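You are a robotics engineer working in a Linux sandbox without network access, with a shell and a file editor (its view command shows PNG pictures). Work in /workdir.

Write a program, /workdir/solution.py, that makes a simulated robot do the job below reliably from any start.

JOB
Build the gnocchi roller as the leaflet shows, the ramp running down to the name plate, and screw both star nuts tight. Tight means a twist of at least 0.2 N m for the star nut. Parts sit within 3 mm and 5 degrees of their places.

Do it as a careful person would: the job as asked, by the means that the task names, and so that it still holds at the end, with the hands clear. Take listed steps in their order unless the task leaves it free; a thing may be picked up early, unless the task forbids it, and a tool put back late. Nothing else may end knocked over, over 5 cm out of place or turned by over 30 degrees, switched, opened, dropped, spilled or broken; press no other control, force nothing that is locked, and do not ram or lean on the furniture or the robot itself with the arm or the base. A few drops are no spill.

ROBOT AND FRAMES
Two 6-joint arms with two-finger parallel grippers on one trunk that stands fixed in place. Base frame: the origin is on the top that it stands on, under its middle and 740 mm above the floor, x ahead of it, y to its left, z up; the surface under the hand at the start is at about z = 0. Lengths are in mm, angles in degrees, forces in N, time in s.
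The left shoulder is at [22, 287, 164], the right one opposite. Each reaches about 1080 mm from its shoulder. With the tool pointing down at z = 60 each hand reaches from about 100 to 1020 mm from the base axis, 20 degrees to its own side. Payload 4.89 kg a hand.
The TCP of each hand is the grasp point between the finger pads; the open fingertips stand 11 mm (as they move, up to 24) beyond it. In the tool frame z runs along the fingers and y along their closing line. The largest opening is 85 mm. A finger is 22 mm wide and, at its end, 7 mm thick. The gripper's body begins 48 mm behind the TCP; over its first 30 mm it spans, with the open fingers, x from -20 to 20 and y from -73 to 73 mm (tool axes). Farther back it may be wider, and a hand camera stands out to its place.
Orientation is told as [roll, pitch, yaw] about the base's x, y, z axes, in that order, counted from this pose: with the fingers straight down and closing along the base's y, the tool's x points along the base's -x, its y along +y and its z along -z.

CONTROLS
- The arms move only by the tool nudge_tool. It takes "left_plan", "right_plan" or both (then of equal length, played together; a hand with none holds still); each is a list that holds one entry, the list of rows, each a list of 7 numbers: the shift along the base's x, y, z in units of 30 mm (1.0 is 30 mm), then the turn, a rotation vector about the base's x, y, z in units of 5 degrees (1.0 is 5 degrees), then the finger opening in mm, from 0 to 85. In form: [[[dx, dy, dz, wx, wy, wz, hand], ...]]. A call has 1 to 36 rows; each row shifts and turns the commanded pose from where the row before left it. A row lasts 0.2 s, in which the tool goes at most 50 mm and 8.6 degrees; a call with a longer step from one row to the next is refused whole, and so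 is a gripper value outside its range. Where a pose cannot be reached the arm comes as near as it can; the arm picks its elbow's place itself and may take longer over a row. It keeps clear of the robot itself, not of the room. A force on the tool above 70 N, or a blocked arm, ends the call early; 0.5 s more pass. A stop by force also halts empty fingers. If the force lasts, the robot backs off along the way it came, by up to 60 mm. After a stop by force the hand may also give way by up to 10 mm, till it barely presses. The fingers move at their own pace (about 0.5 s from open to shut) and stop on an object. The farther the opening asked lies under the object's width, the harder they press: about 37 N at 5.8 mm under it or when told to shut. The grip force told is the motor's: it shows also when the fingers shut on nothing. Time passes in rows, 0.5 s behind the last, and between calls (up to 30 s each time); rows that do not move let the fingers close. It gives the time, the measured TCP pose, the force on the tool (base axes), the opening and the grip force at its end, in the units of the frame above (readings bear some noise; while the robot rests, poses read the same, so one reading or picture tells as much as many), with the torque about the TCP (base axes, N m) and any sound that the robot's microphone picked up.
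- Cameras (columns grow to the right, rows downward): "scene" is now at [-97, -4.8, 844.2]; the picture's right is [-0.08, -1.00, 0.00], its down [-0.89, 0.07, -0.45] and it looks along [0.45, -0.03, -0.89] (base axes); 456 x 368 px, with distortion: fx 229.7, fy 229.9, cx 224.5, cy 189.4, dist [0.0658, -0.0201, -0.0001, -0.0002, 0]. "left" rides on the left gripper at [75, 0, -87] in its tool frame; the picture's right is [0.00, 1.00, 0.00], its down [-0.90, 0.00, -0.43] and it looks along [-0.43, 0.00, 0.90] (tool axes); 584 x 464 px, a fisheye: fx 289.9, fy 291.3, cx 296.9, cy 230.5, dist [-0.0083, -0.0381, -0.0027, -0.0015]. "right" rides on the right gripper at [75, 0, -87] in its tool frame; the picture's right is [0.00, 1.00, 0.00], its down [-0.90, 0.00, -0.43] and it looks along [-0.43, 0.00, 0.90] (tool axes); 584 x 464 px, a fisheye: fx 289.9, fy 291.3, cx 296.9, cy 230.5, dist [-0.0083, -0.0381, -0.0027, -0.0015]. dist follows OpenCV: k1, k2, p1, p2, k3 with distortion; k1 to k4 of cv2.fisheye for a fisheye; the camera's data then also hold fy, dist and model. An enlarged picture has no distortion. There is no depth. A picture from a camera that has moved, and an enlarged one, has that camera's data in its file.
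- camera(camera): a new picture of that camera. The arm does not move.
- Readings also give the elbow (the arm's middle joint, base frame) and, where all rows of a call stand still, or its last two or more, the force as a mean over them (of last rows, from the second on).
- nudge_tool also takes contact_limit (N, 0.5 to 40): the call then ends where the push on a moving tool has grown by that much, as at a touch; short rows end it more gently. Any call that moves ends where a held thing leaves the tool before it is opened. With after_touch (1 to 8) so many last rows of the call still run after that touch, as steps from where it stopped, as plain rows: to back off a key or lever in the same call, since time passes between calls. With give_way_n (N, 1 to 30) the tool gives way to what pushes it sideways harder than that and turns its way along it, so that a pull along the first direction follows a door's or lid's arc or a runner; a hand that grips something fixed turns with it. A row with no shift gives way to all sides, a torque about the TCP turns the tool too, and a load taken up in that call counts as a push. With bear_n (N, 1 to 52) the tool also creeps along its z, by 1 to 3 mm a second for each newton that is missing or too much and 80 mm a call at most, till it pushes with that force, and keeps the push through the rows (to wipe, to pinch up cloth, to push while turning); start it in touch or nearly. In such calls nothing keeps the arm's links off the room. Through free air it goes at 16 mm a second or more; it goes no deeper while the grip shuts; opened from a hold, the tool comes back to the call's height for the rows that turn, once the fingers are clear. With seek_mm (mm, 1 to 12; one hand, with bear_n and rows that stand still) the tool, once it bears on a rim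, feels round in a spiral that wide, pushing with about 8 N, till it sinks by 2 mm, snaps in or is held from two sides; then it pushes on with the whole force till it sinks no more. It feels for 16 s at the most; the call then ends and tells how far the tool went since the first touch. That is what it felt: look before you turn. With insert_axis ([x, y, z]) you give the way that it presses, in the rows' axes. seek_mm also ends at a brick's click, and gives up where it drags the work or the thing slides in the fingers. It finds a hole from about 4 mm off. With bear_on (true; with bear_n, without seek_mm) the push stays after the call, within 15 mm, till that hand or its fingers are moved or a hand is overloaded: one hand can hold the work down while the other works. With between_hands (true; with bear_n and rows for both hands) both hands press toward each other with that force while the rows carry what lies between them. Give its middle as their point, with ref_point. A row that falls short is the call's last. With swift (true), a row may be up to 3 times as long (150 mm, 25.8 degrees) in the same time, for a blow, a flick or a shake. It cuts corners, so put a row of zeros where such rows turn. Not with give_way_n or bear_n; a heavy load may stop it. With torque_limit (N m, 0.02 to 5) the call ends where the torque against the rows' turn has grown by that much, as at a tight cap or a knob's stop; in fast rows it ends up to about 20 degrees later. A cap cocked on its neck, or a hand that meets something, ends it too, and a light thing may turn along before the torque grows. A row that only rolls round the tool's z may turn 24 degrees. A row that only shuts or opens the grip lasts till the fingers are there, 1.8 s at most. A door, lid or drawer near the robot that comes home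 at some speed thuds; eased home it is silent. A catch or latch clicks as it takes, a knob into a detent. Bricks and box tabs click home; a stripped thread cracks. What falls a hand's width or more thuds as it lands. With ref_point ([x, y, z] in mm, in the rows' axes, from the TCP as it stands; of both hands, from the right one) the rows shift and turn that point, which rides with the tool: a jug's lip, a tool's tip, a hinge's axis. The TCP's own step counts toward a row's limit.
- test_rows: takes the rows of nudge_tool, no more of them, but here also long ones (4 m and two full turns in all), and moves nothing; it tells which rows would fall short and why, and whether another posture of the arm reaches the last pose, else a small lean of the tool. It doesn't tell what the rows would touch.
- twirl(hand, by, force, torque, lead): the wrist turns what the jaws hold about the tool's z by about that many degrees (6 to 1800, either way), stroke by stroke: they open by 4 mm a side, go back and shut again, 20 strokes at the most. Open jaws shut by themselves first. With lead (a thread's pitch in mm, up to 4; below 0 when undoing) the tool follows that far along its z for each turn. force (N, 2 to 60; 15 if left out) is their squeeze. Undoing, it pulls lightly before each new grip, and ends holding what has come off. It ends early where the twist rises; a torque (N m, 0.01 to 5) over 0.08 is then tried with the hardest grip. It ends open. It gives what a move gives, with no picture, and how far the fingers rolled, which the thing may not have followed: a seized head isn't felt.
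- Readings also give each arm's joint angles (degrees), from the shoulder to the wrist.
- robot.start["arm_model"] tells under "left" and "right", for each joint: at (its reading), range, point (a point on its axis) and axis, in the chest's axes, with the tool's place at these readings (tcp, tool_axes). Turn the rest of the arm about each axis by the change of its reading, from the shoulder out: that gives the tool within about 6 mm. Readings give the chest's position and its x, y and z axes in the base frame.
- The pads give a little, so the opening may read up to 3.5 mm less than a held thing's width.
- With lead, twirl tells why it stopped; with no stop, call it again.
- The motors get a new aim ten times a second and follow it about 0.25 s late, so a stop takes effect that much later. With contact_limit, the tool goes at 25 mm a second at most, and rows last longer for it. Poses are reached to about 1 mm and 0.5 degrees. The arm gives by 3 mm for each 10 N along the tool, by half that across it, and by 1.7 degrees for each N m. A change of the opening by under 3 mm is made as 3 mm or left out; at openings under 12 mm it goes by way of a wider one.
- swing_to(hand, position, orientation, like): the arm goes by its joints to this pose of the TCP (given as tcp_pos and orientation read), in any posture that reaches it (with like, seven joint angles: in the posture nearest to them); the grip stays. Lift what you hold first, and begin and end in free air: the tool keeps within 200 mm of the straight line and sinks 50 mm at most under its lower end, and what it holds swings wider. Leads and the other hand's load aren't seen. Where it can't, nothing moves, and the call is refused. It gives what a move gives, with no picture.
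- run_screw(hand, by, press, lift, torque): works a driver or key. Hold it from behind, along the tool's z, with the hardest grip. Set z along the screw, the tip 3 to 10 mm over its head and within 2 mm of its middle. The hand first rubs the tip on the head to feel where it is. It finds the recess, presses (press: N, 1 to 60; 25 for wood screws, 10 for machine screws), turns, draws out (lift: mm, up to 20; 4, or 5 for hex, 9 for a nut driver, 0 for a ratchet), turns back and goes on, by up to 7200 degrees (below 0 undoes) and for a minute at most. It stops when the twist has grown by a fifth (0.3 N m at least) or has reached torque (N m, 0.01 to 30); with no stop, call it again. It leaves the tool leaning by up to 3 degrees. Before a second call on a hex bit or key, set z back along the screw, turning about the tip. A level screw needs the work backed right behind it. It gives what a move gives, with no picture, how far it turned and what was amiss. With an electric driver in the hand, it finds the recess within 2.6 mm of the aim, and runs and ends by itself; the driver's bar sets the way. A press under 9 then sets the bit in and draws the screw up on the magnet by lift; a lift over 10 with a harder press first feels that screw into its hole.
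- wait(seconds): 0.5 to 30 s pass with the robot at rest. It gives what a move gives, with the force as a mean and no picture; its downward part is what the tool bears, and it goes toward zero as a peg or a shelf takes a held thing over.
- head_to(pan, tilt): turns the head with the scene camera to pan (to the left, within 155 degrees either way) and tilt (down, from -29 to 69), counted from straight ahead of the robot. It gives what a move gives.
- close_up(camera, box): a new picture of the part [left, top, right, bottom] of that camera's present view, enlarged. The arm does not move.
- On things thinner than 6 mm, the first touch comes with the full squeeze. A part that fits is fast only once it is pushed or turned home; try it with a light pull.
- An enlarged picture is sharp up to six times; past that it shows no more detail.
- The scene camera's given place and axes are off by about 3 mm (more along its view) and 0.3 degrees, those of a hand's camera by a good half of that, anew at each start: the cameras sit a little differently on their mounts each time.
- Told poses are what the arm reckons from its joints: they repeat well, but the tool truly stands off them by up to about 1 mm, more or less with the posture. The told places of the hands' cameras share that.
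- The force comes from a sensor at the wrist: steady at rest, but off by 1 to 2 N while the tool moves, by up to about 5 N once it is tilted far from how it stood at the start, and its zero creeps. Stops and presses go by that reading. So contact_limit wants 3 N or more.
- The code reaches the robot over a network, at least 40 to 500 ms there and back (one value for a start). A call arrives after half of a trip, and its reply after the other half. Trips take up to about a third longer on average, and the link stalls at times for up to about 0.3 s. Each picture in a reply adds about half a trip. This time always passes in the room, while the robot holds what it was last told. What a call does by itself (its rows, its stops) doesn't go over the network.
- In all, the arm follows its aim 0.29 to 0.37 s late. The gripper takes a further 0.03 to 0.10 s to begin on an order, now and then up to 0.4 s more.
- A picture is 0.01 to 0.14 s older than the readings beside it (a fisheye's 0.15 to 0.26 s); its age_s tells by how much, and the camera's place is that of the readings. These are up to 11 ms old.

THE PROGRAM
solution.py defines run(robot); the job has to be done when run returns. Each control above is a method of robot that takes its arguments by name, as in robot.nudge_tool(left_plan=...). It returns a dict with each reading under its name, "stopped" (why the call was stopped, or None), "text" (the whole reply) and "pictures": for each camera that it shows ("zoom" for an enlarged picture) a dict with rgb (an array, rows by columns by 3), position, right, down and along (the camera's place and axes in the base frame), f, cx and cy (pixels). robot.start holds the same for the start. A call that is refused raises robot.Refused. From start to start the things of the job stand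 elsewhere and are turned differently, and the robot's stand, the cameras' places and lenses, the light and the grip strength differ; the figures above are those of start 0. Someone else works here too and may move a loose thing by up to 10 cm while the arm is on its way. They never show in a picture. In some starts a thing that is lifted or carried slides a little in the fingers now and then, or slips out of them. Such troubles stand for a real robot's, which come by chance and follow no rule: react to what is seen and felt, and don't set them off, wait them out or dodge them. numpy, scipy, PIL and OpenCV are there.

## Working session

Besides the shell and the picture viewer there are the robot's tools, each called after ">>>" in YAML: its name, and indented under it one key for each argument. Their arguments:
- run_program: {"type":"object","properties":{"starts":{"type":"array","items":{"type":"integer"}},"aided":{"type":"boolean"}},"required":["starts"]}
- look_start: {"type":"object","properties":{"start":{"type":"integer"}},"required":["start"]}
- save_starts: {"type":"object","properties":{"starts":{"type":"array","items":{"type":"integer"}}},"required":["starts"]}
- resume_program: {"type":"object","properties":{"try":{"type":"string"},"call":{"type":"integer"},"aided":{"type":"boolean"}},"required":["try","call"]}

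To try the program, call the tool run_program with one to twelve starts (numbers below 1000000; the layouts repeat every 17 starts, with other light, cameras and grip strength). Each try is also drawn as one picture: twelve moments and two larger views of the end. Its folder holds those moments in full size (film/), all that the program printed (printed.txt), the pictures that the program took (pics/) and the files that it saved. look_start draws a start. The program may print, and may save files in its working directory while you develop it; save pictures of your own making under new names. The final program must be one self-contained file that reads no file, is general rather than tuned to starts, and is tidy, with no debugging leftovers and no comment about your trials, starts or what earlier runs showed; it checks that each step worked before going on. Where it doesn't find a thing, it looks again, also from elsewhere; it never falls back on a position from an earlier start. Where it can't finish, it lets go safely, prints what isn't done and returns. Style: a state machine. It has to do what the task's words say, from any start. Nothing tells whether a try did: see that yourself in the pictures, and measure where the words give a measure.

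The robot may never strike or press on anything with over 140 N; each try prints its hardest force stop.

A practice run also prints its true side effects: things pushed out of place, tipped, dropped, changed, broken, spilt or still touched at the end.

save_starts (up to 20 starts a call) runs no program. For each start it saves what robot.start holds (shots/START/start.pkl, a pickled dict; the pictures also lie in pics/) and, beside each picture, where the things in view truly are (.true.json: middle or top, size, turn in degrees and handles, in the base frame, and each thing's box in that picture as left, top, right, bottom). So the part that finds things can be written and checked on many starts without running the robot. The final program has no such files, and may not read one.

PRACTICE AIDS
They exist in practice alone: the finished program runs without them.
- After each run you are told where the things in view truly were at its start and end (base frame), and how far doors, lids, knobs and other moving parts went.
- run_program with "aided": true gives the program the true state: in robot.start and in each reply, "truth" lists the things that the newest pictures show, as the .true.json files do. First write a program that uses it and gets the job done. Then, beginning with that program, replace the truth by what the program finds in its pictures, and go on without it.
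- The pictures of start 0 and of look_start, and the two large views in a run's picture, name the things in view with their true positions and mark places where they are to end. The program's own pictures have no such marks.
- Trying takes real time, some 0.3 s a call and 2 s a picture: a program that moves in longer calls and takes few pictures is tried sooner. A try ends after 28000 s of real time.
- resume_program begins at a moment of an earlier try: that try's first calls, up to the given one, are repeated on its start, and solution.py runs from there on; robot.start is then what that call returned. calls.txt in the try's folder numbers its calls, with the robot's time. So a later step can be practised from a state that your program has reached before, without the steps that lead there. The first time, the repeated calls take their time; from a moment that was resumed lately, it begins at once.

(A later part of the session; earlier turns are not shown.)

```bash
cd /workdir && cat src/h_plan.py
```

```text
# ---------------------------------------------------------------- planning

STEEPEST = 64.0
HOVER, BACK_OFF = 70.0, 50.0
HEADROOM, ELBOW_ROOM = 27.0, 5.0

Place = collections.namedtuple("Place", "pose cost")
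Plan = collections.namedtuple("Plan", "cost hand part grasp place opening release")
Fingers = collections.namedtuple("Fingers", "cost opening")
Drag = collections.namedtuple("Drag", "cost hand pose way")


class Purpose(enum.IntEnum):
    """What a part is picked up for. The value tells how often it has to be taken anew after that, at most."""
    MOUNT = 0    # to set it in its place
    STAND = 1    # to stand it so that it can be set in from there
    LAY = 2      # to lay it where it can be stood up
    MOVE = 3     # to move it where it can be laid down


ASIDE = list(Purpose)[1:]
DETOURS = (0, 12, 15, 24)    # what each purpose costs before any move is counted
EASIEST = 3.5                # about the least that a move of a detour costs


def thinned(points, cell):
    return points[np.unique(points // cell, axis=0, return_index=True)[1]]


@functools.cache
def reach_of_fingers(width):
    """Points of the gripper as it opens round something of this width."""
    return thinned(np.concatenate([gripper_shape(round(min(width + spare, WIDEST))).points for spare in (0, 8)]), 9)


def finite(costs):
    """The indices of the finite costs; if there are none, of the first one."""
    return np.flatnonzero(np.isfinite(costs)) if np.isfinite(costs).any() else [0]


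def ball_gaps(points, centres, radii):
    return (np.linalg.norm(points[..., None, :] - centres, axis=-1) - radii).min(-1)


def turns_between(a, b):
    return np.degrees(np.arccos(np.clip(((a[..., :3, :3] * b[..., :3, :3]).sum((-1, -2)) - 1) / 2, -1, 1)))


class Room:
    """All that a hand, its arm and the part that it handles have to keep clear of. Plans are made with the full
    margins and carried out with a share of them, so that they outlast a closer look."""

    def __init__(self, world, hand, part=None, share=0.4):
        self.hand, self.part, self.share = hand, part, share
        self.hulls, self.top = world.hulls(part), world.top(part)
        self.skyline = Relief(self.hulls, 28)
        self.points = np.concatenate([apply(thing.pose, thing.shape.points) for thing in world.standing(part)])
        other = next(other for other in hand.body.hands if other is not hand)
        _, _, centres, radii = other.arm.balls(other.pose[None])
        gripper = apply(other.pose, [[0, 0, -20], [0, 0, -70], [0, 0, -120], [50, 0, -100]])
        columns = [each.arm.root * [1, 1, share] for each in (hand, other) for share in (0.2, 0.6, 1)]
        centres, radii = np.r_[columns, centres[0], gripper], np.r_[[60] * 6, radii, [60] * 4]
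        self.robot_balls = centres, radii
        other_arm = (centres[3:, None] + radii[3:, None, None] * BALL).reshape(-1, 3)
        rim = [] if world.leaflet.pose is None else [apply(world.leaflet.pose, LEAFLET.shape.edge_points)]
        self.tree = cKDTree(self.points)
        self.coarse_tree = cKDTree(np.concatenate([thinned(self.points, 12), other_arm, *rim]))
        self.finger_cache = {}

    def arm_gaps(self, poses):
        """For each tool pose: how near the arm comes to anything (far below 0 if out of reach), and its roll."""
        leeway, roll, centres, radii = self.hand.arm.balls(poses)
        distances = self.coarse_tree.query(centres, distance_upper_bound=95)[0]
        return np.where(leeway > self.share, (np.minimum(distances, centres[..., 2]) - radii).min(1), -np.inf), roll

    def strain(self, poses):
        """How awkward it is for the arm to come to each tool pose and to leave it; infinite where it will not do."""
        lean = np.degrees(np.arccos(np.clip(-poses[..., 2, 2], -1, 1)))
        costs, upright = np.full(lean.shape, np.inf), lean < STEEPEST
        if upright.any():
            gaps, roll = self.arm_gaps(poses[upright])
            gaps = np.minimum(gaps, self.arm_gaps(backed(poses[upright], BACK_OFF))[0])
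            costs[upright] = np.where(gaps > self.share * ELBOW_ROOM, (lean[upright] / 32) ** 2 + (roll / 150) ** 2
                                      + (np.maximum(0, 32 - gaps) / 10) ** 2, np.inf)
        for pose in self.hand.shunned:
            near = np.linalg.norm(poses[..., :2, 3] - pose[:2, 3], axis=-1) < 130
            costs += 3 * near * np.exp(-(turns_between(poses, pose) / 25) ** 2)
        return costs

    def handling(self, places, options):
        """For each place and each grasp: how awkward it is to put the part there, or to take it from there."""
        poses = np.array([place.pose for place in places])[:, None] @ np.array([grasp.pose for grasp in options])
        floors = [[min(BOARD_TOP, apply(place.pose, self.part.shape.corners)[:, 2].min())] for place in places]
        clear = np.transpose([(poses[:, i, 2, :3] @ gripper_shape(round(grasp.width)).corners.T).min(1)
                              for i, grasp in enumerate(options)]) + poses[..., 2, 3] > floors
        costs = np.full(clear.shape, np.inf)
        costs[clear] = np.concatenate([self.strain(few) for few in np.array_split(poses[clear], len(places) // 8 + 1)])
        return costs + [[place.cost] for place in places]

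    def prospects(self, options, places, goals):
        """For each place: the least cost of taking the part on from there to one of these goals."""
        costs = self.handling(goals, options).min(0) + [grasp.cost for grasp in options]
        options, costs = [options[i] for i in finite(costs)], costs[finite(costs)]
        costs, ground = self.handling(places, options) + costs, Relief(self.hulls, 2)
        for j, i in np.argwhere(np.isfinite(costs)):
            points = apply(places[j].pose @ options[i].pose, reach_of_fingers(options[i].width))
            costs[j, i] += np.inf if np.any(points[:, 2] < ground.under(points)) else 0
        return costs.min(1)

    def gap(self, shape, poses, reach=10.0):
        """How near a shape comes to the table and the things at any of these poses."""
        points = np.concatenate([apply(pose, shape.points) for pose in poses])
        gap = min(points[:, 2].min(), self.hulls.distance(points, reach).min())
        if gap > 0:
            near = self.tree.query_ball_point(apply(poses[0], shape.middle), shape.radius + reach)
            if near:
                gap = min(gap, shape.hulls.distance(apply(inv(poses[0]), self.points[near]), reach).min())
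        return gap

    def fingers(self, pose, grasp):
        """The best opening to come to a grasp with or to leave it with, and a cost for how tight that is."""
        width = grasp.width
        key = (width, *(pose[:3] * [10, 10, 10, 1]).round(1).ravel())
        if key not in self.finger_cache:
            shut = self.gap(gripper_shape(round(width)), [lifted(pose, height) for height in (0, 15, 40, 80)])
            room, opening = shut, None
            for spare in (2.5, 4, 6, 9) * bool(shut > self.share):
                wider = min(round(width + 2 * spare), grasp.widest)
                gap = self.gap(gripper_shape(wider), [backed(pose, back) for back in (0, 12, 35, HOVER)])
                gap = min(gap, 0.35 * (wider - width))
                if opening is not None and gap <= room:
                    break
                room, opening = gap, wider
            room = min(room, shut)
            self.finger_cache[key] = Fingers(0.6 * max(0, 5 - room) if room > self.share else np.inf, opening)
        return self.finger_cache[key]

    def outline(self, hold):
        """Points of the gripper and of its load, in the tool frame."""
        points = gripper_shape(60).points[::4]
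        return points if hold is None else np.r_[points, apply(hold, self.part.shape.points[::4])]

    def above(self, pose, hold=None, headroom=HEADROOM):
        """The tool pose, raised over all things. With a load, which may slip, only over those that are near."""
        points = apply(pose, self.outline(hold))
        ground = self.top if hold is None else self.skyline.under(points)
        return lifted(pose, max(0.0, np.max(ground + headroom - points[:, 2])))

    def flight(self, start, end, hold, headroom):
        """Stops from above one tool pose to above another. A load goes no higher than it has to."""
        ends = [self.above(pose, hold, headroom) for pose in (start, end)]
        if hold is None:
            return ends
        poses = np.array([start, *self.hand.sweep([start, lifted(end, start[2, 3] - end[2, 3])], 25, 10)])
        poses[:, 2, 3] = 0
        heights = maximum_filter1d([self.above(pose, hold, headroom)[2, 3] for pose in poses], 3)
        heights[[0, -1]] = np.maximum(heights[[0, -1]], [pose[2, 3] for pose in ends])
        poses[:, 2, 3] = np.minimum(np.maximum.accumulate(heights), np.maximum.accumulate(heights[::-1])[::-1])
        return list(poses)

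    def swept(self, stops, hold):
        """The tool poses on a way from stop to stop, and the points of the gripper and its load at each."""
        poses, outline = self.hand.sweep(stops, 25, 10), self.outline(hold)
        return poses, np.array([apply(pose, outline) for pose in poses])

    def arm_clear(self, stops, hold, margin):
        """Whether on this way the arm keeps its distance from everything, and the hand from the robot."""
        poses, points = self.swept(stops, hold)
        gaps, roll = self.arm_gaps(poses)
        if gaps.min() < margin or np.abs(np.diff(roll, prepend=roll[0])).max() > 90:
            return False
        _, _, centres, radii = self.hand.arm.balls(poses)
        few, upper_arm = points[:, ::12], slice(0, len(radii) // 2)
        return min(ball_gaps(few, *self.robot_balls).min(),
                   ball_gaps(few, centres[:, None, upper_arm], radii[upper_arm]).min()) > 8

    def route(self, start, end, hold=None):
        """Stops on a way from one tool pose to another: up, across and down. None if there is no way."""
        first, last = self.arm_gaps(np.array([start, end]))[0]
        for margin, headroom in itertools.product((25.0, 10 * self.share), (HEADROOM, 60, 110, 170, 250)):
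            stops = self.flight(start, end, hold, headroom)
            arm_margin = min(margin, max(first, -8) - 2, max(last, self.share * ELBOW_ROOM) - 2)
            if (self.arm_clear([start, *stops, end], hold, arm_margin)
                    and self.hulls.distance(self.swept(stops, hold)[1].reshape(-1, 3), margin).min() >= margin
                    and self.gap(gripper_shape(40), backed(straight(end, stops[-1], 25, 10), 10)) > 0
                    and self.gap(gripper_shape(40), backed(straight(stops[0], start, 25, 10)[:-1], 10)) > -4):
                return [*stops, end]
        return None

    def way_back(self, end):
        """A way to a pose, if need be by going back along the hand's trail till a way opens."""
        trail = [self.hand.pose, *self.hand.trail[::-1]]
        for i in range(0, len(trail), 4):
            stops = self.route(trail[i], end)
            if stops:
                return trail[1:i + 1] + stops
        return trail[1:] + [end]

    def viewpoints(self, point, distance):
        """Tool poses from which the hand's camera sees a point past the fingers, the easiest first."""
        aim = inv(shift(*CAMERA_PLACE + distance * np.array([-0.2, 0, 1])))
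        poses = np.array([shift(*point) @ rot_z(yaw) @ DOWNWARD @ aim for yaw in range(0, 360, 30)])
        costs = self.strain(poses) + turns_between(poses, self.hand.pose) / 180
        return [poses[i] for i in np.argsort(costs) if np.isfinite(costs[i])]

    def way_to(self, pose):
        """A way for the empty hand that the robot agrees with, or None."""
        stops = self.route(self.hand.pose, pose)
        return stops if stops and self.hand.reaches(stops) else None

    def plan(self, options, places, holding=False):
        """The cheapest way to take the part with one of these grasps to one of these places, or None."""
        holds = np.array([grasp.pose for grasp in options])
        picks = self.part.pose @ holds
        costs = np.array([grasp.cost for grasp in options]) + (
            0 if holding else self.strain(picks) + turns_between(picks, self.hand.pose) / 300)
        usable = finite(costs)
        goals = np.array([place.pose for place in places])[:, None] @ holds[usable]
        totals = (costs[usable] + self.handling(places, [options[i] for i in usable])
                  + turns_between(goals, picks[usable]) / 300)
        queue = [(totals[j, i], 0, j, i) for j, i in np.argwhere(np.isfinite(totals))]
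        heapq.heapify(queue)
        ways_in, misses = {}, 0
        while queue and misses < 12:
            cost, stage, j, i = heapq.heappop(queue)
            grasp, pick, goal = options[usable[i]], picks[usable[i]], goals[j, i]
            if stage < 2:
                cost += 0 if holding and stage == 0 else self.fingers((pick, goal)[stage], grasp).cost
                if np.isfinite(cost) and ways_in.get(i, True) is not None:
                    heapq.heappush(queue, (cost, stage + 1, j, i))
                continue
            if i not in ways_in:
                stops = [] if holding else self.route(self.hand.pose, backed(pick, HOVER))
                ways_in[i] = stops if holding or stops and self.hand.reaches(stops + [pick]) else None
            if ways_in[i] is not None:
                stops = self.route(pick, goal, inv(grasp.pose))
                if stops and self.hand.reaches(ways_in[i] + [pick] + stops):
                    return Plan(cost, self.hand, self.part, grasp, places[j].pose,
                                self.fingers(pick, grasp).opening, self.fingers(goal, grasp).opening)
                misses += 1
        return None

    def ease(self, pose):
        """About the least cost of taking the part from a pose."""
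        options = self.part.kind.grasps
        picks = pose @ np.array([grasp.pose for grasp in options])
        costs = self.strain(picks)
        return min(costs[i] + self.fingers(picks[i], options[i]).cost for i in np.argsort(costs)[:12])

    def drag(self, places):
        """The cheapest way to slide the part to one of these places with the shut fingers on its top, or None."""
        part, middle = self.part, self.part.middle
        skin = apply(part.pose, part.shape.skin_points[part.shape.skin_seen(apply(inv(part.pose), middle + 900 * UP))])
        spots = sorted(thinned(skin, 12), key=lambda spot: np.hypot(*(spot - middle)[:2]) - 2 * spot[2])[:3]
        tilts = [np.eye(4)] + [turn(lean * rot_z(way)[:3, 0]) for lean in (15, 30, 45) for way in range(0, 360, 30)]
        poses = np.array([backed(shift(*spot) @ tilt @ rot_z(roll) @ DOWNWARD, fingertip(0) + 5)
                          for spot in spots for tilt in tilts for roll in range(0, 360, 45)])
        strain = self.strain(poses)
        for place in sorted(places, key=lambda place: place.cost):
            way = (place.pose - part.pose)[:3, 3]
            costs = strain + self.strain(shift(*way) @ poses) + place.cost
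            for i in sorted(finite(costs), key=costs.item)[:40] * bool(np.isfinite(costs).any()):
                sweep = straight(poses[i], shift(*way) @ poses[i], 10, 10)
                if self.gap(gripper_shape(0), sweep) > 3 and self.way_to(backed(poses[i], 20)):
                    return Drag(costs[i], self.hand, poses[i], way)
        return None


def final_places(world, step):
    """The poses in which a step's part is right."""
    return [Place(world.base.pose @ step.place @ rot_x(spin) @ like, abs(spin) / 40)
            for spin in step.spins for like in step.kind.likenesses]


def sliding_places(world, part, rooms):
    """The places that a part can be slid to; they cost the less, the more easily it can be taken from there."""
    hulls, upright = world.hulls(part), world.hulls(part, *world.boards)
    points, places = apply(part.pose, part.shape.points[::3]), []
    least = min(hulls.distance(points).min(), 0) - 1.5
    for bearing in range(0, 360, 20):
        for length in range(10, 151, 10):
            way = length * rot_z(bearing)[:3, 0]
            if hulls.distance(points + way).min() < least or world.inland(part.middle + way) < min(
                    20, world.inland(part.middle)):
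                break
            if length in (30, 60, 100, 150):
                pose = shift(*way) @ part.pose
                cost = min(30, *[room.ease(pose) for room in rooms]) - upright.distance(points + way, 60.0).min() / 15
                places.append(Place(pose, cost + length / 100 + 4 * part.has_lain(pose)))
    return places


def resting_places(world, part, rests):
    """Free places on the boards or the table where a part can be put down in one of these ways. It keeps off the
    boards' holders; only the ramp's, which are mere holes, may be covered by a large part."""
    hulls, kind = world.hulls(part, *world.boards), part.kind
    boards = [board for board in world.boards if board.pose is not None]
    board_hulls, edge = sum((board.hulls for board in boards), Hulls()), min(kind.shape.radius, 45)
    spots = TABLE_MIDDLE + lattice(300, 500, 25)
    spots = list(spots[(world.inland(spots) > edge) & (board_hulls.distance(spots, 99.0) > kind.shape.radius + 10)])
    for board in boards:
        seats = np.array([seat[:2, 3] for held, seat in board.kind.seats if held is not RAMP or kind.shape.radius < 50])
        spots += [apply(board.pose, spot + BOARD_TOP * UP) for spot in lattice(110 - edge, 135 - edge, 20)
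                  if np.linalg.norm(seats - spot[:2], axis=1).min() > 60]
    spots = np.array(spots).reshape(-1, 3)
    room = np.min([hulls.distance(spots + height * UP, 150.0) for height in (5, 25, 60)], axis=0) if len(spots) else 0
    costs = (np.linalg.norm(spots - TABLE_MIDDLE, axis=1) / 200 + np.linalg.norm(spots - part.middle, axis=1) / 500
             + np.maximum(0, 300 - spots[:, 0]) / 50 + np.maximum(0, kind.shape.radius + 50 - room) / 15
             + (spots[:, 2] < 1))
    chosen = []
    for i in np.argsort(costs):
        if len(chosen) < 6 and all(np.linalg.norm(spots[i] - spots[j]) > 70 for j in chosen):
            chosen.append(i)
    rests = {tuple((rest @ like)[2, :3].round(2)): rest @ like for rest in rests for like in kind.likenesses}
    rests = sorted(rests.values(), key=lambda rest: -rest[2, :3] @ part.pose[2, :3])[:4]
    places = []
    for i, rest, yaw in itertools.product(chosen, rests, range(0, 360, 30)):
        pose = rot_z(yaw) @ rest
        pose = shift(*spots[i] - apply(pose, kind.shape.middle) * [1, 1, 0]) @ pose
        pose = lifted(pose, spots[i, 2] - apply(pose, kind.shape.points)[:, 2].min())
        if hulls.distance(apply(pose, kind.shape.points[::5])).min() > 8:
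            places.append(Place(pose, costs[i] + 8 * part.has_lain(pose)))
    return places
```

```bash
cd /workdir && cat src/e_hand.py src/f_kinds.py
```

```text
# ---------------------------------------------------------------- moving and looking

ROW_STEP, ROW_ANGLE = 35.0, 7.0
PARKS = {"left": shift(290, 210, 620) @ DOWNWARD, "right": shift(290, -210, 620) @ DOWNWARD}


class Setback(Exception):
    """Something did not go as meant."""


def rows_through(poses, opening):
    return [[*map(float, np.r_[(b[:3, 3] - a[:3, 3]) / 30, rotvec(b @ inv(a)) / 5]), float(opening)]
            for a, b in zip(poses, poses[1:])]


class Hand:
    """One arm with its gripper and its camera."""

    def __init__(self, body, name):
        self.body, self.name, self.opening = body, name, WIDEST
        start = body.robot.start
        self.arm = Arm(start["arm_model"][name], np.array(start["chest position"]))
        self.read(start)
        self.camera = Camera(body.robot, name)
        self.mount = inv(self.pose) @ camera_pose(self.camera.lens)
        self.trail = []      # the way that it has come through free air since it was parked
        self.shunned = []    # poses at which something has gone wrong in the present step

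    def read(self, reply):
        self.pose = shift(*reply[self.name + "_tcp_pos"])
        self.pose[:3, :3] = Rotation.from_euler("xyz", reply[self.name + "_orientation"], degrees=True).as_matrix()
        self.pose = self.pose @ DOWNWARD
        self.gap = reply[self.name + "_finger_gap"]

    @property
    def shape(self):
        return gripper_shape(int(np.clip(round(self.gap), 0, WIDEST)))

    def sweep(self, stops, step=ROW_STEP, step_angle=ROW_ANGLE):
        return np.array([pose for a, b in zip(stops, stops[1:]) for pose in self.arm.sweep(a, b, step, step_angle)[1:]])

    def follow(self, poses, **options):
        """Takes the tool through these poses, one to a row, and lets it come to rest.
        Returns why it stopped early, or None."""
        for first in range(0, len(poses), 32):
            piece = [*straight(self.pose, poses[first], 45, 8), *poses[first + 1:first + 32]]
            rows = rows_through(piece + piece[-1:] * 2, self.opening)
            reply = self.body.call("nudge_tool", **{self.name + "_plan": [rows]}, **options)
            leaning = re.search(r"leant on something, up to \d\d+", reply["text"])
            stopped = reply["stopped"] or leaning and f"the arm {leaning[0]} N"
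            distance, angle = between(self.pose, piece[-1])
            if stopped or distance > 8 or angle > 3:
                return stopped or "the arm fell short"
        return None

    def move(self, target, step=ROW_STEP, **options):
        """A straight move that has to arrive."""
        stopped = self.follow(straight(self.pose, target, step, ROW_ANGLE)[1:], **options)
        if stopped:
            raise Setback(stopped)

    def feel(self, target, force, step=2.5):
        """A slow straight move that ends at a touch. Returns why it stopped early, or None."""
        return self.follow(straight(self.pose, target, step, ROW_ANGLE)[1:], contact_limit=force)

    def travel(self, stops):
        """A move through free air, by way of these poses."""
        poses = [self.pose, *self.sweep([self.pose, *stops])]
        stopped = self.follow(poses[1:])
        self.trail += poses[:np.argmin([sum(between(pose, self.pose)) for pose in poses])] + [self.pose]
        if stopped:
            raise Setback(stopped)

    def reaches(self, stops):
        """Whether the robot itself says that the hand can go by way of these poses."""
        poses = self.sweep([self.pose, *stops], 200, 45)
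        rows = rows_through([self.pose, *poses[::-(len(poses) // 36 + 1)][::-1]], 60)
        try:
            reply = self.body.robot.test_rows(**{self.name + "_plan": [rows]})
        except self.body.robot.Refused:
            return False
        return "short" not in reply["text"]

    def grip(self, opening):
        self.opening = float(np.clip(opening, 0, WIDEST))
        self.follow([self.pose])

    def settle(self, target, within):
        """Closes in on a pose till the measured pose agrees with it."""
        for _ in range(4):
            if max(between(self.pose, target)) > within:
                self.move(target, step=10)

    def look(self, points, margin=10.0, tiles=1):
        """An enlarged view of the region of these points, made of tiles x tiles pictures."""
        eye = self.pose @ self.mount
        pixels, lens = self.camera.pixels(eye, points), self.camera.lens
        scale = lens["f"] / np.linalg.norm(points - eye[:3, 3], axis=1).mean()
        half = np.clip(np.ptp(pixels, axis=0).max() / 2 + margin * scale, 50, 170)
        centre = np.array([lens["cx"], lens["cy"]])
        middle = ((pixels.min(0) + pixels.max(0)) / 2).clip(centre - 215 + half, centre + 215 - half)
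        size = min(half, 1.15 * half / tiles)
        middles = middle + list(itertools.product(np.linspace(size - half, half - size, tiles), repeat=2))
        view = self.camera.zoom(np.c_[middles - size, middles + size])
        view.mask([apply(self.pose, solid.corners) for solid in self.shape.in_view.solids], 1.5)
        return view


class Body:
    """The robot: its two hands and its head."""

    def __init__(self, robot):
        self.robot = robot
        self.hands = [Hand(self, name) for name in HANDS]
        self.camera = Camera(robot, "scene")
        self.eye = None

    def call(self, control, **arguments):
        reply = getattr(self.robot, control)(**arguments)
        for hand in self.hands:
            hand.read(reply)
        return reply

    def face_table(self):
        self.call("head_to", pan=0, tilt=62)
        self.eye = camera_pose(self.robot.camera(camera="scene")["pictures"]["scene"])

    def survey(self):
        """The head's view of the table."""
        tile = level(rectangle(158, 200), 0)
        tiles = [self.camera.pixels(self.eye, tile + [x, y, 0]) for x in (370, 85, 655) for y in (0, -370, 370)]
        view = self.camera.zoom([np.r_[corners.min(0), corners.max(0)] for corners in tiles])
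        for hand in self.hands:
            view.mask([apply(hand.pose, solid.corners) for solid in hand.shape.in_view.solids], 8)
            view.mask([np.r_[a + radius * BALL, b + radius * BALL]
                       for a, b, radius in hand.arm.posture(hand.pose[None])[2]], 10)
        view.mask([solid.corners for solid in MAST.shape.hulls.solids], 8)
        return view


# ---------------------------------------------------------------- how things lie, are held and are set in

Grasp = collections.namedtuple("Grasp", "pose point width cost final widest")


def grasps(point, closing, approach, width, depth, leans, cost=0.0, final=True, widest=WIDEST):
    """Tool poses that pinch a point along `closing`, with the fingertips `depth` beyond it. The tool comes
    along `approach`, leant about the closing line. Only final grasps are used to set the part in.
    The fingers have room to open to `widest`."""
    found = []
    for lean, side in itertools.product(leans, (1, -1)):
        pose = np.eye(4)
        pose[:3, 1] = side * unit(closing)
        pose[:3, 2] = apply(turn(unit(closing) * lean), unit(approach))
        pose[:3, 0] = np.cross(pose[:3, 1], pose[:3, 2])
        pose[:3, 3] = point + pose[:3, 2] * (depth - fingertip(width))
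        found.append(Grasp(pose, np.array(point, float), width, cost, final, widest))
    return found


def leans(most, step=15):
    return range(-most, most + 1, step)


def both_ways(*angles):
    return [sign * angle for angle in angles for sign in (1, -1)]


def round_grasps(point, width, depth, angles, step=6, **options):
    """Grasps from all sides of an upright round piece."""
    return [grasp for angle in range(0, 180, step) for grasp in grasps(
        point, rot_z(angle)[:3, 0], -UP, width, depth, angles, **options)]


def barrel_grasps(x, step, angles, depths):
    """Grasps from all sides of a roller; deep ones at right angles to its axle are the best.
    Where its sides are not free, it can be taken by the barrel's ends."""
    found = []
    for spin, lean, depth in itertools.product(range(0, 360, step), angles, depths):
        _, closing, approach = rot_x(spin)[:3, :3].T
        found += grasps((x, 0, 0), closing, approach, 35.4, depth, [lean], abs(lean) / 15 + (8 - depth) / 2)
    for approach in (rot_x(spin)[:3, 2] for spin in range(0, 360, 10)):
        found += grasps(-12 * approach, X, approach, 78, 5, [0], cost=2, final=False)
    return found


@dataclass(eq=False)
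class Kind:
    """A sort of thing."""
    name: str
    shape: Shape
    colour: str
    rests: tuple = ([np.eye(4)],)       # the ways it can lie, in ranks from the commonest on
    stands: tuple = (np.eye(4),)        # the ways to put it down from which it can be set in
    lays: tuple = ()                    # ways to put it down that lead toward those
    likenesses: tuple = (np.eye(4),)    # the turns that leave it looking the same
    doubles: tuple = (np.eye(4),)       # the turns that leave its outline much the same
    grasps: tuple = ()
    entry: float = 0.0                  # how far it is lowered into its place
    sink: float = 0.0                   # how far its pegs go into holes when it is upright
    axis: np.ndarray = None             # the axis that it may turn about in its place
    seats: tuple = ()                   # a board's holders for parts

    def __post_init__(self):
        self.key = self.shape.skin_points[self.shape.skin_colours == self.colour].mean(0)
        self.spread = 6 + 0.3 * self.shape.radius

    def rests_to(self, rank):
        return list(itertools.chain(*self.rests[:rank]))

    def ways_down(self, regrips):
        """The ways to put it down after which it has to be taken anew so often."""
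        return (self.stands, self.lays, self.rests[-1] * bool(self.lays))[regrips - 1]

    def grasps_for(self, regrips):
        return [grasp for grasp in self.grasps if grasp.final or regrips]

    def tumbles(self):
        """Tilts of all sorts, as a part may have after a fall."""
        spacing = np.clip(1000 / self.shape.radius, 14, 20)
        ups = []
        for tilt in np.arange(spacing, 180, spacing):
            for bearing in np.linspace(0, 360, int(360 * np.sin(np.radians(tilt)) / spacing) + 1, endpoint=False):
                up = (rot_z(bearing) @ rot_x(tilt))[:3, 2]
                if not ups or max(np.max(ups @ like[:3, :3] @ up) for like in self.likenesses) < np.cos(
                        np.radians(0.7 * spacing)):
                    ups.append(up)
        return [aligning(up, UP) for up in ups]

    def apart(self, a, b):
        """How far two poses are apart, as the largest shift of a corner."""
        corners = self.shape.corners
        return min(np.linalg.norm(apply(a @ like, corners) - apply(b, corners), axis=1).max()
                   for like in self.likenesses)

    def nearest(self, pose, other):
        """Of the poses that look like this one, the nearest to another."""
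        return pose @ max(self.likenesses, key=lambda like: np.sum((pose @ like)[:3, :3] * other[:3, :3]))

    def offset(self, pose, place):
        """How a pose is off a place: sideways, upward, and by what angle."""
        error = inv(place) @ self.nearest(pose, place)
        angle = np.linalg.norm(rotvec(error))
        if self.axis is not None:
            angle = angle_between(error[:3, :3] @ self.axis, self.axis)
        return np.hypot(*error[:2, 3]), error[2, 3], angle


HALF_TURNS = [np.eye(4), rot_z(180)]
BASE = Kind("base", base_shape(), "teal")
LEAFLET = Kind("leaflet", leaflet_shape(), "paper")
MAST = Kind("mast", mast_shape(), "black")
RAMP = Kind("ramp", ramp_shape(), "wood", entry=12, sink=12,
            rests=[[np.eye(4), rot_y(27), rot_y(-27)], [rot_y(90), rot_y(-90)], [rot_x(163.4), rot_x(-90)]],
            stands=[rot_y(angle) for angle in both_ways(27, 45)], lays=[rot_x(-90), rot_y(90), rot_y(-90)],
            doubles=[np.eye(4), shift(y=-81.9) @ rot_x(16.6) @ rot_y(180) @ shift(y=81.9)],
            grasps=grasps((0, 6, 15), X, -UP, 54, 6, range(-30, 46, 15))
            + grasps((0, 12, 19), X, -UP, 54, 4, leans(45), cost=1)
            + grasps((0, 14, 10), X, UP, 54, 5, [*leans(45), -37], final=False)
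            + grasps((0, 28, 17), X, -Y, 54, 4, leans(30), final=False)
            + grasps((0, -16, 10), X, Y, 54, 3, leans(30), final=False)
            + grasps((17, 47, 18), UP, -X, 36, 3, leans(30), final=False)
            + grasps((-17, 47, 18), UP, X, 36, 3, leans(30), final=False))
FRAME = Kind("side frame", frame_shape(), "cream", likenesses=HALF_TURNS, entry=101,
             rests=[[np.eye(4)], [rot_y(90)], [rot_x(94.7), rot_x(180)]], lays=[rot_y(90), rot_x(94.7)],
             grasps=grasps((0, 0, 65), X, -UP, 16, 12, leans(45))
             + grasps((0, 0, 72), Y, -UP, 78.2, -2, both_ways(35, 45, 55), cost=3)
             + grasps((0, 0, 72), Y, -UP, 78.2, 3, both_ways(75, 90, 105), cost=1, final=False)
             + grasps((0, 0, 72), Y, -UP, 78.2, -2, both_ways(65, 75, 90, 105, 115), cost=3, final=False)
             + grasps((5, 0, 75), Y, -X, 25.8, 2.5, [0], cost=2, final=False, widest=30)
             + grasps((-5, 0, 75), Y, X, 25.8, 2.5, [0], cost=2, final=False, widest=30)
             + grasps((0, 0, 40), X, UP, 16, 8, leans(135), final=False))
PLAIN_ROLLER = Kind("plain roller", roller_shape(crank=False), "wood", entry=38, axis=X,
                    grasps=barrel_grasps(0, 10, leans(36, 18), [8]),
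                    likenesses=[half @ rot_x(angle) for half in HALF_TURNS for angle in range(0, 360, 10)])
CRANK_DOWN = [rot_x(-78), rot_x(78)]
CRANK_ROLLER = Kind("crank roller", roller_shape(crank=True), "wood", entry=38, axis=X,
                    grasps=barrel_grasps(12, 5, leans(18, 9), [8, 5]), rests=[CRANK_DOWN], stands=CRANK_DOWN)
HOPPER = Kind("hopper", hopper_shape(), "teal", likenesses=HALF_TURNS, entry=16,
              rests=[[np.eye(4)], [rot_x(108)], [rot_x(180)]], lays=[rot_x(108)],
              grasps=grasps((0, 0, 20), Y, -UP, 36.8, 9, leans(45))
              + grasps((0, 0, 24), X, -UP, 50.8, 4, leans(60), cost=2, final=False)
              + grasps((43, 0, 2.5), X, UP, 41.9, 4, leans(30), cost=2, final=False))
NUT = Kind("star nut", nut_shape(), "black", entry=11, axis=UP,
           likenesses=[rot_z(angle) for angle in range(0, 360, 60)],
           rests=[[np.eye(4)], [rot_x(tilt) @ rot_z(spin) for tilt in (79, 90, 104, 118) for spin in (0, 30)],
                  [rot_x(180)]],
           lays=[rot_x(79) @ rot_z(angle) for angle in (0, 30)],
           grasps=round_grasps((0, 0, 35), 26.2, 3.5, [0], step=15)
           + round_grasps((0, 0, 35), 26.2, 3, both_ways(20, 35, 45, 53, 60), final=False)
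           + round_grasps((0, 0, 13), 15, 2.5, both_ways(90, 105, 120, 135) + [180], final=False)
           + grasps((0, 0, 21), UP, X, 42, 2, range(0, 360, 15), cost=2, final=False))
PUSHER = Kind("dough pusher", pusher_shape(), "brown", likenesses=HALF_TURNS, entry=29,
              rests=[[np.eye(4)], [rot_x(77), rot_y(77), rot_x(109), rot_y(123)], [rot_x(180)]],
              lays=[rot_x(77), rot_y(77)],
              grasps=grasps((0, 0, 31.4), Y, -UP, 39.6, 4.5, leans(30))
              + round_grasps((0, 0, 52), 24, 7, leans(45), step=90, cost=3)
              + round_grasps((0, 0, 52), 24, 7, leans(60), cost=4, final=False)
              + grasps((0, 0, 30), UP, X, 60.5, 4, range(0, 360, 15), cost=2, final=False)
              + grasps((0, 0, 14), X, UP, 42, 3, leans(90), cost=1, final=False)
              + grasps((0, 0, 14), Y, UP, 28, 3, leans(90), cost=1, final=False))
PEGS = (-75, 70), (-5, 70)
FRAME_BOARD = Kind("side frame board", board_shape(PEGS), "board", likenesses=HALF_TURNS,
                   seats=[(RAMP, shift(70, 60, BOARD_TOP) @ rot_z(180))]
                   + [(FRAME, shift(*peg, BOARD_TOP)) for peg in PEGS])
ROLLER_BOARD = Kind("roller board", board_shape(), "board", likenesses=HALF_TURNS,
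                    seats=[(CRANK_ROLLER, shift(5, -20, 34) @ rot_z(90) @ rot_x(-78)),
                           (PLAIN_ROLLER, shift(-70, 40, 34) @ rot_z(90))])

Step = collections.namedtuple("Step", "name kind place spins", defaults=[(0,)])

# The leaflet's steps, with each part's place on the base. The crank is on the right, seen from the name plate,
# and may stand at any of its spins.
STEPS = [
    Step("ramp", RAMP, shift(0, -20, BASE_TOP)),
    Step("first side frame", FRAME, shift(-ROD_X, ROD_Y, BASE_TOP)),
    Step("second side frame", FRAME, shift(ROD_X, ROD_Y, BASE_TOP)),
    Step("plain roller", PLAIN_ROLLER, shift(0, ROD_Y + SLOT_Y, 85)),
    Step("crank roller", CRANK_ROLLER, shift(0, ROD_Y - SLOT_Y, 85), range(-170, 181, 10)),
    Step("hopper", HOPPER, shift(0, ROD_Y, 105)),
    Step("first star nut", NUT, shift(-ROD_X, ROD_Y, 110)),
    Step("second star nut", NUT, shift(ROD_X, ROD_Y, 110)),
    Step("dough pusher", PUSHER, shift(0, ROD_Y, 110)),
]
```

>>> run_program:
  starts: [60,95,62,63,64,65,66,67]

```text
start 60: the program ran to its end; ended at 1385 s after 643 calls; force stops 0; side effects: none; picture: runs/028_start60/film.png
truly, at the start (base frame, mm): gnocchi roller base middle [325.0, 0.0, 61.0], turned 135.0 degrees; ridged ramp middle [438.0, -170.0, 28.0], turned -45.0 degrees; side frame middle [534.0, -279.0, 59.0], turned 135.0 degrees; side frame middle [484.0, -230.0, 59.0], turned 135.0 degrees; plain roller middle [130.0, 116.0, 34.0], turned -148.0 degrees; crank roller middle [110.0, 213.0, 30.0], turned -148.0 degrees; hopper middle [624.0, -107.0, 33.0], turned -154.0 degrees; dough pusher middle [184.0, 69.0, 30.0], turned 3.0 degrees; star nut middle [535.0, -61.0, 37.0], turned 135.0 degrees; star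 nut middle [158.0, 306.0, 37.0], turned 122.0 degrees; gnocchi roller leaflet middle [155.0, -237.0, 133.0], turned 130.0 degrees; side frame board middle [530.0, -177.0, 19.0], turned 135.0 degrees
truly, at the end (base frame, mm): gnocchi roller base middle [325.0, 0.0, 61.0], turned 135.0 degrees; ridged ramp middle [340.0, 15.0, 32.0], turned 135.0 degrees; side frame middle [350.0, -45.0, 63.0], turned 135.0 degrees; side frame middle [280.0, 25.0, 63.0], turned 135.0 degrees; plain roller middle [301.0, -22.0, 85.0], turned 135.0 degrees; crank roller middle [312.0, 23.0, 68.0], turned 135.0 degrees; hopper middle [315.0, -10.0, 122.0], turned 135.0 degrees; dough pusher middle [314.0, -10.0, 141.0], turned -45.0 degrees; star nut middle [349.0, -45.0, 131.0], turned 118.0 degrees; star nut middle [280.0, 25.0, 131.0], turned 48.0 degrees
The ramp is in place.
The first side frame is in place.
The second side frame is in place.
The plain roller is in place.
The crank roller is in place.
The hopper is in place.
The first star nut is in place.
Setback in GRASP: the fingers shut to 17 mm instead of 26
The second star nut is in place.
The dough pusher is in place.
The gnocchi roller is built.

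start 95: the program ran to its end; ended at 1227 s after 469 calls; force stops 0; side effects: none; picture: runs/028_start95/film.png
truly, at the start (base frame, mm): gnocchi roller base middle [342.0, -11.0, 61.0], turned 136.0 degrees; ridged ramp middle [474.0, -205.0, 28.0], turned -45.0 degrees; side frame middle [569.0, -314.0, 59.0], turned 135.0 degrees; side frame middle [520.0, -265.0, 59.0], turned 135.0 degrees; plain roller middle [199.0, 82.0, 34.0], turned -132.0 degrees; crank roller middle [154.0, 169.0, 30.0], turned -132.0 degrees; hopper middle [675.0, -158.0, 33.0], turned 121.0 degrees; dough pusher middle [326.0, 165.0, 46.0], turned 154.0 degrees; star nut middle [576.0, -66.0, 28.0], turned -57.0 degrees; star nut middle [176.0, 272.0, 37.0], turned 138.0 degrees; gnocchi roller leaflet middle [199.0, -272.0, 133.0], turned 130.0 degrees; side frame board middle [566.0, -212.0, 19.0], turned 135.0 degrees
truly, at the end (base frame, mm): gnocchi roller base middle [342.0, -11.0, 61.0], turned 136.0 degrees; ridged ramp middle [357.0, 3.0, 32.0], turned 136.0 degrees; side frame middle [296.0, 12.0, 63.0], turned 135.0 degrees; side frame middle [367.0, -56.0, 63.0], turned 136.0 degrees; plain roller middle [318.0, -35.0, 85.0], turned 136.0 degrees; crank roller middle [324.0, 7.0, 68.0], turned 136.0 degrees; hopper middle [331.0, -23.0, 122.0], turned 136.0 degrees; dough pusher middle [331.0, -22.0, 141.0], turned 135.0 degrees; star nut middle [296.0, 12.0, 131.0], turned -4.0 degrees; star nut middle [367.0, -56.0, 131.0], turned -178.0 degrees
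The ramp is in place.
The first side frame is in place.
The second side frame is in place.
The plain roller is in place.
Setback in CARRY: stopped in row 7 (left hand): the held thing left the tool; the commanded pose is now the measured one
Setback in CARRY: stopped in row 28 (left hand): the held thing left the tool; the commanded pose is now the measured one
The crank roller is in place.
The hopper is in place.
The first star nut is in place.
The second star nut is in place.
The dough pusher is in place.
The gnocchi roller is built.

start 62: the program ran to its end; ended at 1435 s after 587 calls; force stops 0; side effects: none; picture: runs/028_start62/film.png
truly, at the start (base frame, mm): gnocchi roller base middle [468.0, 37.0, 61.0], turned 81.0 degrees; ridged ramp middle [390.0, -180.0, 28.0], turned -90.0 degrees; side frame middle [380.0, -325.0, 59.0], turned 90.0 degrees; side frame middle [380.0, -255.0, 59.0], turned 90.0 degrees; plain roller middle [413.0, 219.0, 34.0], turned 178.0 degrees; crank roller middle [451.0, 310.0, 30.0], turned 178.0 degrees; hopper middle [521.0, -296.0, 33.0], turned 34.0 degrees; dough pusher middle [545.0, 179.0, 46.0], turned 62.0 degrees; star nut middle [558.0, -182.0, 29.0], turned 32.0 degrees; star nut middle [544.0, 359.0, 37.0], turned 88.0 degrees; side frame board middle [450.0, -250.0, 19.0], turned 90.0 degrees; roller board middle [456.0, 287.0, 10.0], turned 88.0 degrees; gnocchi roller leaflet middle [175.0, -57.0, 133.0], turned 94.0 degrees
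truly, at the end (base frame, mm): gnocchi roller base middle [467.0, 38.0, 61.0], turned 81.0 degrees; ridged ramp middle [488.0, 34.0, 32.0], turned 81.0 degrees; side frame middle [460.0, 88.0, 63.0], turned 81.0 degrees; side frame middle [444.0, -9.0, 63.0], turned 81.0 degrees; plain roller middle [435.0, 43.0, 85.0], turned -99.0 degrees; crank roller middle [479.0, 62.0, 68.0], turned 81.0 degrees; hopper middle [453.0, 40.0, 122.0], turned 81.0 degrees; dough pusher middle [454.0, 40.0, 141.0], turned 81.0 degrees; star nut middle [461.0, 88.0, 131.0], turned -51.0 degrees; star nut middle [445.0, -8.0, 131.0], turned 68.0 degrees
Setback in CARRY: stopped in row 20 (right hand): the held thing left the tool; the commanded pose is now the measured one
The ramp is in place.
The first side frame is in place.
The second side frame is in place.
The plain roller is in place.
The crank roller is in place.
The hopper is in place.
Setback in GRASP: the fingers shut to 16 mm instead of 26
The first star nut is in place.
The second star nut is in place.
The dough pusher is in place.
The gnocchi roller is built.

start 63: the program ran to its end; ended at 1000 s after 436 calls; force stops 0; side effects: none; picture: runs/028_start63/film.png
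truly, at the start (base frame, mm): gnocchi roller base middle [454.0, 31.0, 61.0], turned 91.0 degrees; ridged ramp middle [390.0, -180.0, 28.0], turned -90.0 degrees; side frame middle [380.0, -325.0, 59.0], turned 90.0 degrees; side frame middle [380.0, -255.0, 59.0], turned 90.0 degrees; plain roller middle [425.0, 248.0, 34.0], turned 171.0 degrees; crank roller middle [474.0, 334.0, 30.0], turned 171.0 degrees; hopper middle [516.0, -284.0, 33.0], turned 25.0 degrees; dough pusher middle [559.0, 229.0, 46.0], turned 81.0 degrees; star nut middle [535.0, -172.0, 37.0], turned 90.0 degrees; star nut middle [481.0, 158.0, 11.0], turned 125.0 degrees; side frame board middle [450.0, -250.0, 19.0], turned 90.0 degrees; roller board middle [476.0, 311.0, 10.0], turned 81.0 degrees; gnocchi roller leaflet middle [170.0, -18.0, 133.0], turned 93.0 degrees
truly, at the end (base frame, mm): gnocchi roller base middle [454.0, 31.0, 61.0], turned 91.0 degrees; ridged ramp middle [473.0, 31.0, 32.0], turned 91.0 degrees; side frame middle [438.0, 80.0, 63.0], turned 91.0 degrees; side frame middle [439.0, -18.0, 63.0], turned 91.0 degrees; plain roller middle [420.0, 32.0, 85.0], turned 91.0 degrees; crank roller middle [460.0, 56.0, 68.0], turned 91.0 degrees; hopper middle [439.0, 32.0, 122.0], turned 91.0 degrees; dough pusher middle [439.0, 31.0, 141.0], turned 91.0 degrees; star nut middle [438.0, 80.0, 131.0], turned 126.0 degrees; star nut middle [439.0, -18.0, 131.0], turned 127.0 degrees
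The ramp is in place.
The first side frame is in place.
The second side frame is in place.
The plain roller is in place.
The crank roller is in place.
The hopper is in place.
The first star nut is in place.
The second star nut is in place.
The dough pusher is in place.
The gnocchi roller is built.

start 64: the program ran to its end; ended at 1182 s after 469 calls; force stops 0; side effects: none; picture: runs/028_start64/film.png
truly, at the start (base frame, mm): gnocchi roller base middle [353.0, -15.0, 61.0], turned 138.0 degrees; ridged ramp middle [474.0, -205.0, 28.0], turned -45.0 degrees; side frame middle [569.0, -314.0, 59.0], turned 135.0 degrees; side frame middle [520.0, -265.0, 59.0], turned 135.0 degrees; plain roller middle [225.0, 89.0, 34.0], turned -127.0 degrees; crank roller middle [171.0, 171.0, 30.0], turned -127.0 degrees; hopper middle [651.0, -177.0, 33.0], turned 135.0 degrees; dough pusher middle [326.0, 163.0, 46.0], turned 54.0 degrees; star nut middle [573.0, -193.0, 29.0], turned 150.0 degrees; star nut middle [183.0, 275.0, 37.0], turned 143.0 degrees; gnocchi roller leaflet middle [179.0, -257.0, 133.0], turned 131.0 degrees; side frame board middle [566.0, -212.0, 19.0], turned 135.0 degrees
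truly, at the end (base frame, mm): gnocchi roller base middle [353.0, -15.0, 61.0], turned 138.0 degrees; ridged ramp middle [366.0, 0.0, 32.0], turned 138.0 degrees; side frame middle [306.0, 6.0, 63.0], turned 139.0 degrees; side frame middle [379.0, -58.0, 63.0], turned 138.0 degrees; plain roller middle [331.0, -40.0, 85.0], turned 139.0 degrees; crank roller middle [338.0, 7.0, 68.0], turned 139.0 degrees; hopper middle [344.0, -26.0, 122.0], turned 138.0 degrees; dough pusher middle [344.0, -26.0, 141.0], turned -42.0 degrees; star nut middle [306.0, 7.0, 131.0], turned 123.0 degrees; star nut middle [379.0, -58.0, 131.0], turned -6.0 degrees
Setback in INSERT: the part stopped 7.4 mm above its place
The ramp is in place.
The first side frame is in place.
The second side frame is in place.
The plain roller is in place.
The crank roller is in place.
The hopper is in place.
The first star nut is in place.
The second star nut is in place.
The dough pusher is in place.
The gnocchi roller is built.

start 65: the program ran to its end; ended at 1222 s after 532 calls; force stops 0; side effects: none; picture: runs/028_start65/film.png
truly, at the start (base frame, mm): gnocchi roller base middle [437.0, 27.0, 61.0], turned 85.0 degrees; ridged ramp middle [390.0, -180.0, 28.0], turned -90.0 degrees; side frame middle [380.0, -325.0, 59.0], turned 90.0 degrees; side frame middle [380.0, -255.0, 59.0], turned 90.0 degrees; plain roller middle [375.0, 231.0, 34.0], turned 179.0 degrees; crank roller middle [412.0, 323.0, 30.0], turned 179.0 degrees; hopper middle [509.0, -319.0, 33.0], turned 74.0 degrees; dough pusher middle [432.0, 168.0, 30.0], turned -6.0 degrees; star nut middle [556.0, -193.0, 29.0], turned -127.0 degrees; star nut middle [499.0, 222.0, 29.0],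 turned 109.0 degrees; side frame board middle [450.0, -250.0, 19.0], turned 90.0 degrees; roller board middle [417.0, 301.0, 10.0], turned 89.0 degrees; gnocchi roller leaflet middle [158.0, 12.0, 133.0], turned 90.0 degrees
truly, at the end (base frame, mm): gnocchi roller base middle [436.0, 27.0, 61.0], turned 85.0 degrees; ridged ramp middle [457.0, 25.0, 32.0], turned 85.0 degrees; side frame middle [426.0, 77.0, 63.0], turned 85.0 degrees; side frame middle [418.0, -21.0, 63.0], turned 85.0 degrees; plain roller middle [404.0, 30.0, 85.0], turned 85.0 degrees; crank roller middle [446.0, 52.0, 68.0], turned 86.0 degrees; hopper middle [422.0, 28.0, 122.0], turned 85.0 degrees; dough pusher middle [422.0, 29.0, 141.0], turned 86.0 degrees; star nut middle [417.0, -21.0, 131.0], turned 5.0 degrees; star nut middle [426.0, 77.0, 131.0], turned -175.0 degrees
The ramp is in place.
The first side frame is in place.
The second side frame is in place.
The plain roller is in place.
The crank roller is in place.
The hopper is in place.
The first star nut is in place.
The second star nut is in place.
Setback in GRASP: the fingers shut to 30 mm instead of 40
The dough pusher is in place.
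The gnocchi roller is built.

start 66: the program ran to its end; ended at 1463 s after 552 calls; force stops 0; side effects: none; picture: runs/028_start66/film.png
truly, at the start (base frame, mm): gnocchi roller base middle [430.0, 20.0, 61.0], turned 90.0 degrees; ridged ramp middle [393.0, -183.0, 28.0], turned -91.0 degrees; side frame middle [379.0, -328.0, 59.0], turned 89.0 degrees; side frame middle [381.0, -258.0, 59.0], turned 89.0 degrees; plain roller middle [373.0, 230.0, 34.0], turned 177.0 degrees; crank roller middle [412.0, 321.0, 30.0], turned 177.0 degrees; hopper middle [508.0, -327.0, 33.0], turned -100.0 degrees; dough pusher middle [422.0, 161.0, 30.0], turned 149.0 degrees; star nut middle [544.0, -169.0, 28.0], turned 100.0 degrees; star nut middle [560.0, 150.0, 12.0], turned -19.0 degrees; side frame board middle [451.0, -255.0, 19.0], turned 89.0 degrees; gnocchi roller leaflet middle [170.0, -62.0, 133.0], turned 92.0 degrees; roller board middle [416.0, 298.0, 10.0], turned 87.0 degrees
truly, at the end (base frame, mm): gnocchi roller base middle [430.0, 20.0, 61.0], turned 90.0 degrees; ridged ramp middle [450.0, 20.0, 32.0], turned 90.0 degrees; side frame middle [415.0, 69.0, 63.0], turned 89.0 degrees; side frame middle [415.0, -28.0, 63.0], turned 90.0 degrees; plain roller middle [396.0, 20.0, 85.0], turned -90.0 degrees; crank roller middle [437.0, 46.0, 68.0], turned 90.0 degrees; hopper middle [416.0, 21.0, 122.0], turned -90.0 degrees; dough pusher middle [416.0, 21.0, 141.0], turned 90.0 degrees; star nut middle [415.0, 69.0, 131.0], turned 11.0 degrees; star nut middle [415.0, -29.0, 131.0], turned -98.0 degrees
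The ramp is in place.
The first side frame is in place.
The second side frame is in place.
Setback in INSERT: the part stopped 7.8 mm above its place
The plain roller is in place.
The crank roller is in place.
The hopper is in place.
Setback in APPROACH: there is no clear way
The first star nut is in place.
The second star nut is in place.
The dough pusher is in place.
The gnocchi roller is built.

start 67: the program ran to its end; ended at 881 s after 440 calls; force stops 0; side effects: none; picture: runs/028_start67/film.png
truly, at the start (base frame, mm): gnocchi roller base middle [445.0, 48.0, 61.0], turned 94.0 degrees; ridged ramp middle [390.0, -180.0, 28.0], turned -90.0 degrees; side frame middle [380.0, -325.0, 59.0], turned 90.0 degrees; side frame middle [380.0, -255.0, 59.0], turned 90.0 degrees; plain roller middle [400.0, 219.0, 34.0], turned 177.0 degrees; crank roller middle [439.0, 310.0, 30.0], turned 177.0 degrees; hopper middle [494.0, -324.0, 33.0], turned 108.0 degrees; dough pusher middle [546.0, 179.0, 46.0], turned 11.0 degrees; star nut middle [567.0, -230.0, 29.0], turned 100.0 degrees; star nut middle [532.0, 358.0, 37.0], turned 87.0 degrees; side frame board middle [450.0, -250.0, 19.0], turned 90.0 degrees; roller board middle [443.0, 287.0, 10.0], turned 87.0 degrees; gnocchi roller leaflet middle [178.0, 55.0, 133.0], turned 90.0 degrees
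truly, at the end (base frame, mm): gnocchi roller base middle [445.0, 48.0, 61.0], turned 94.0 degrees; ridged ramp middle [465.0, 49.0, 32.0], turned 94.0 degrees; side frame middle [434.0, -2.0, 78.0], turned 95.0 degrees; side frame middle [393.0, -59.0, 27.0], turned 93.0 degrees; plain roller middle [400.0, 219.0, 34.0], turned 177.0 degrees; crank roller middle [439.0, 310.0, 30.0], turned 177.0 degrees; hopper middle [494.0, -324.0, 33.0], turned 108.0 degrees; dough pusher middle [546.0, 179.0, 46.0], turned 11.0 degrees; star nut middle [563.0, -230.0, 29.0], turned -175.0 degrees; star nut middle [532.0, 358.0, 37.0], turned 87.0 degrees
The ramp is in place.
Setback in CARRY: stopped in row 12 (right hand): the held thing left the tool; the commanded pose is now the measured one
Setback in INSERT: the part stopped 23.3 mm above its place
The first side frame does not sit right.
Setback in INSERT: the part stopped 26.0 mm above its place
The first side frame does not sit right.
Setback in INSERT: the part stopped 20.2 mm above its place
The first side frame does not sit right.
Setback in INSERT: the part stopped 20.8 mm above its place
Setback in INSERT: the part stopped 99.1 mm above its place
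Setback in INSERT: the part stopped 101.6 mm above its place
Setback in INSERT: the part stopped 16.8 mm above its place
The first side frame does not sit right.
Setback in INSERT: the part stopped 23.1 mm above its place
The first side frame does not sit right.
Not done: first side frame, second side frame, plain roller, crank roller, hopper, first star nut, second star nut, dough pusher
```

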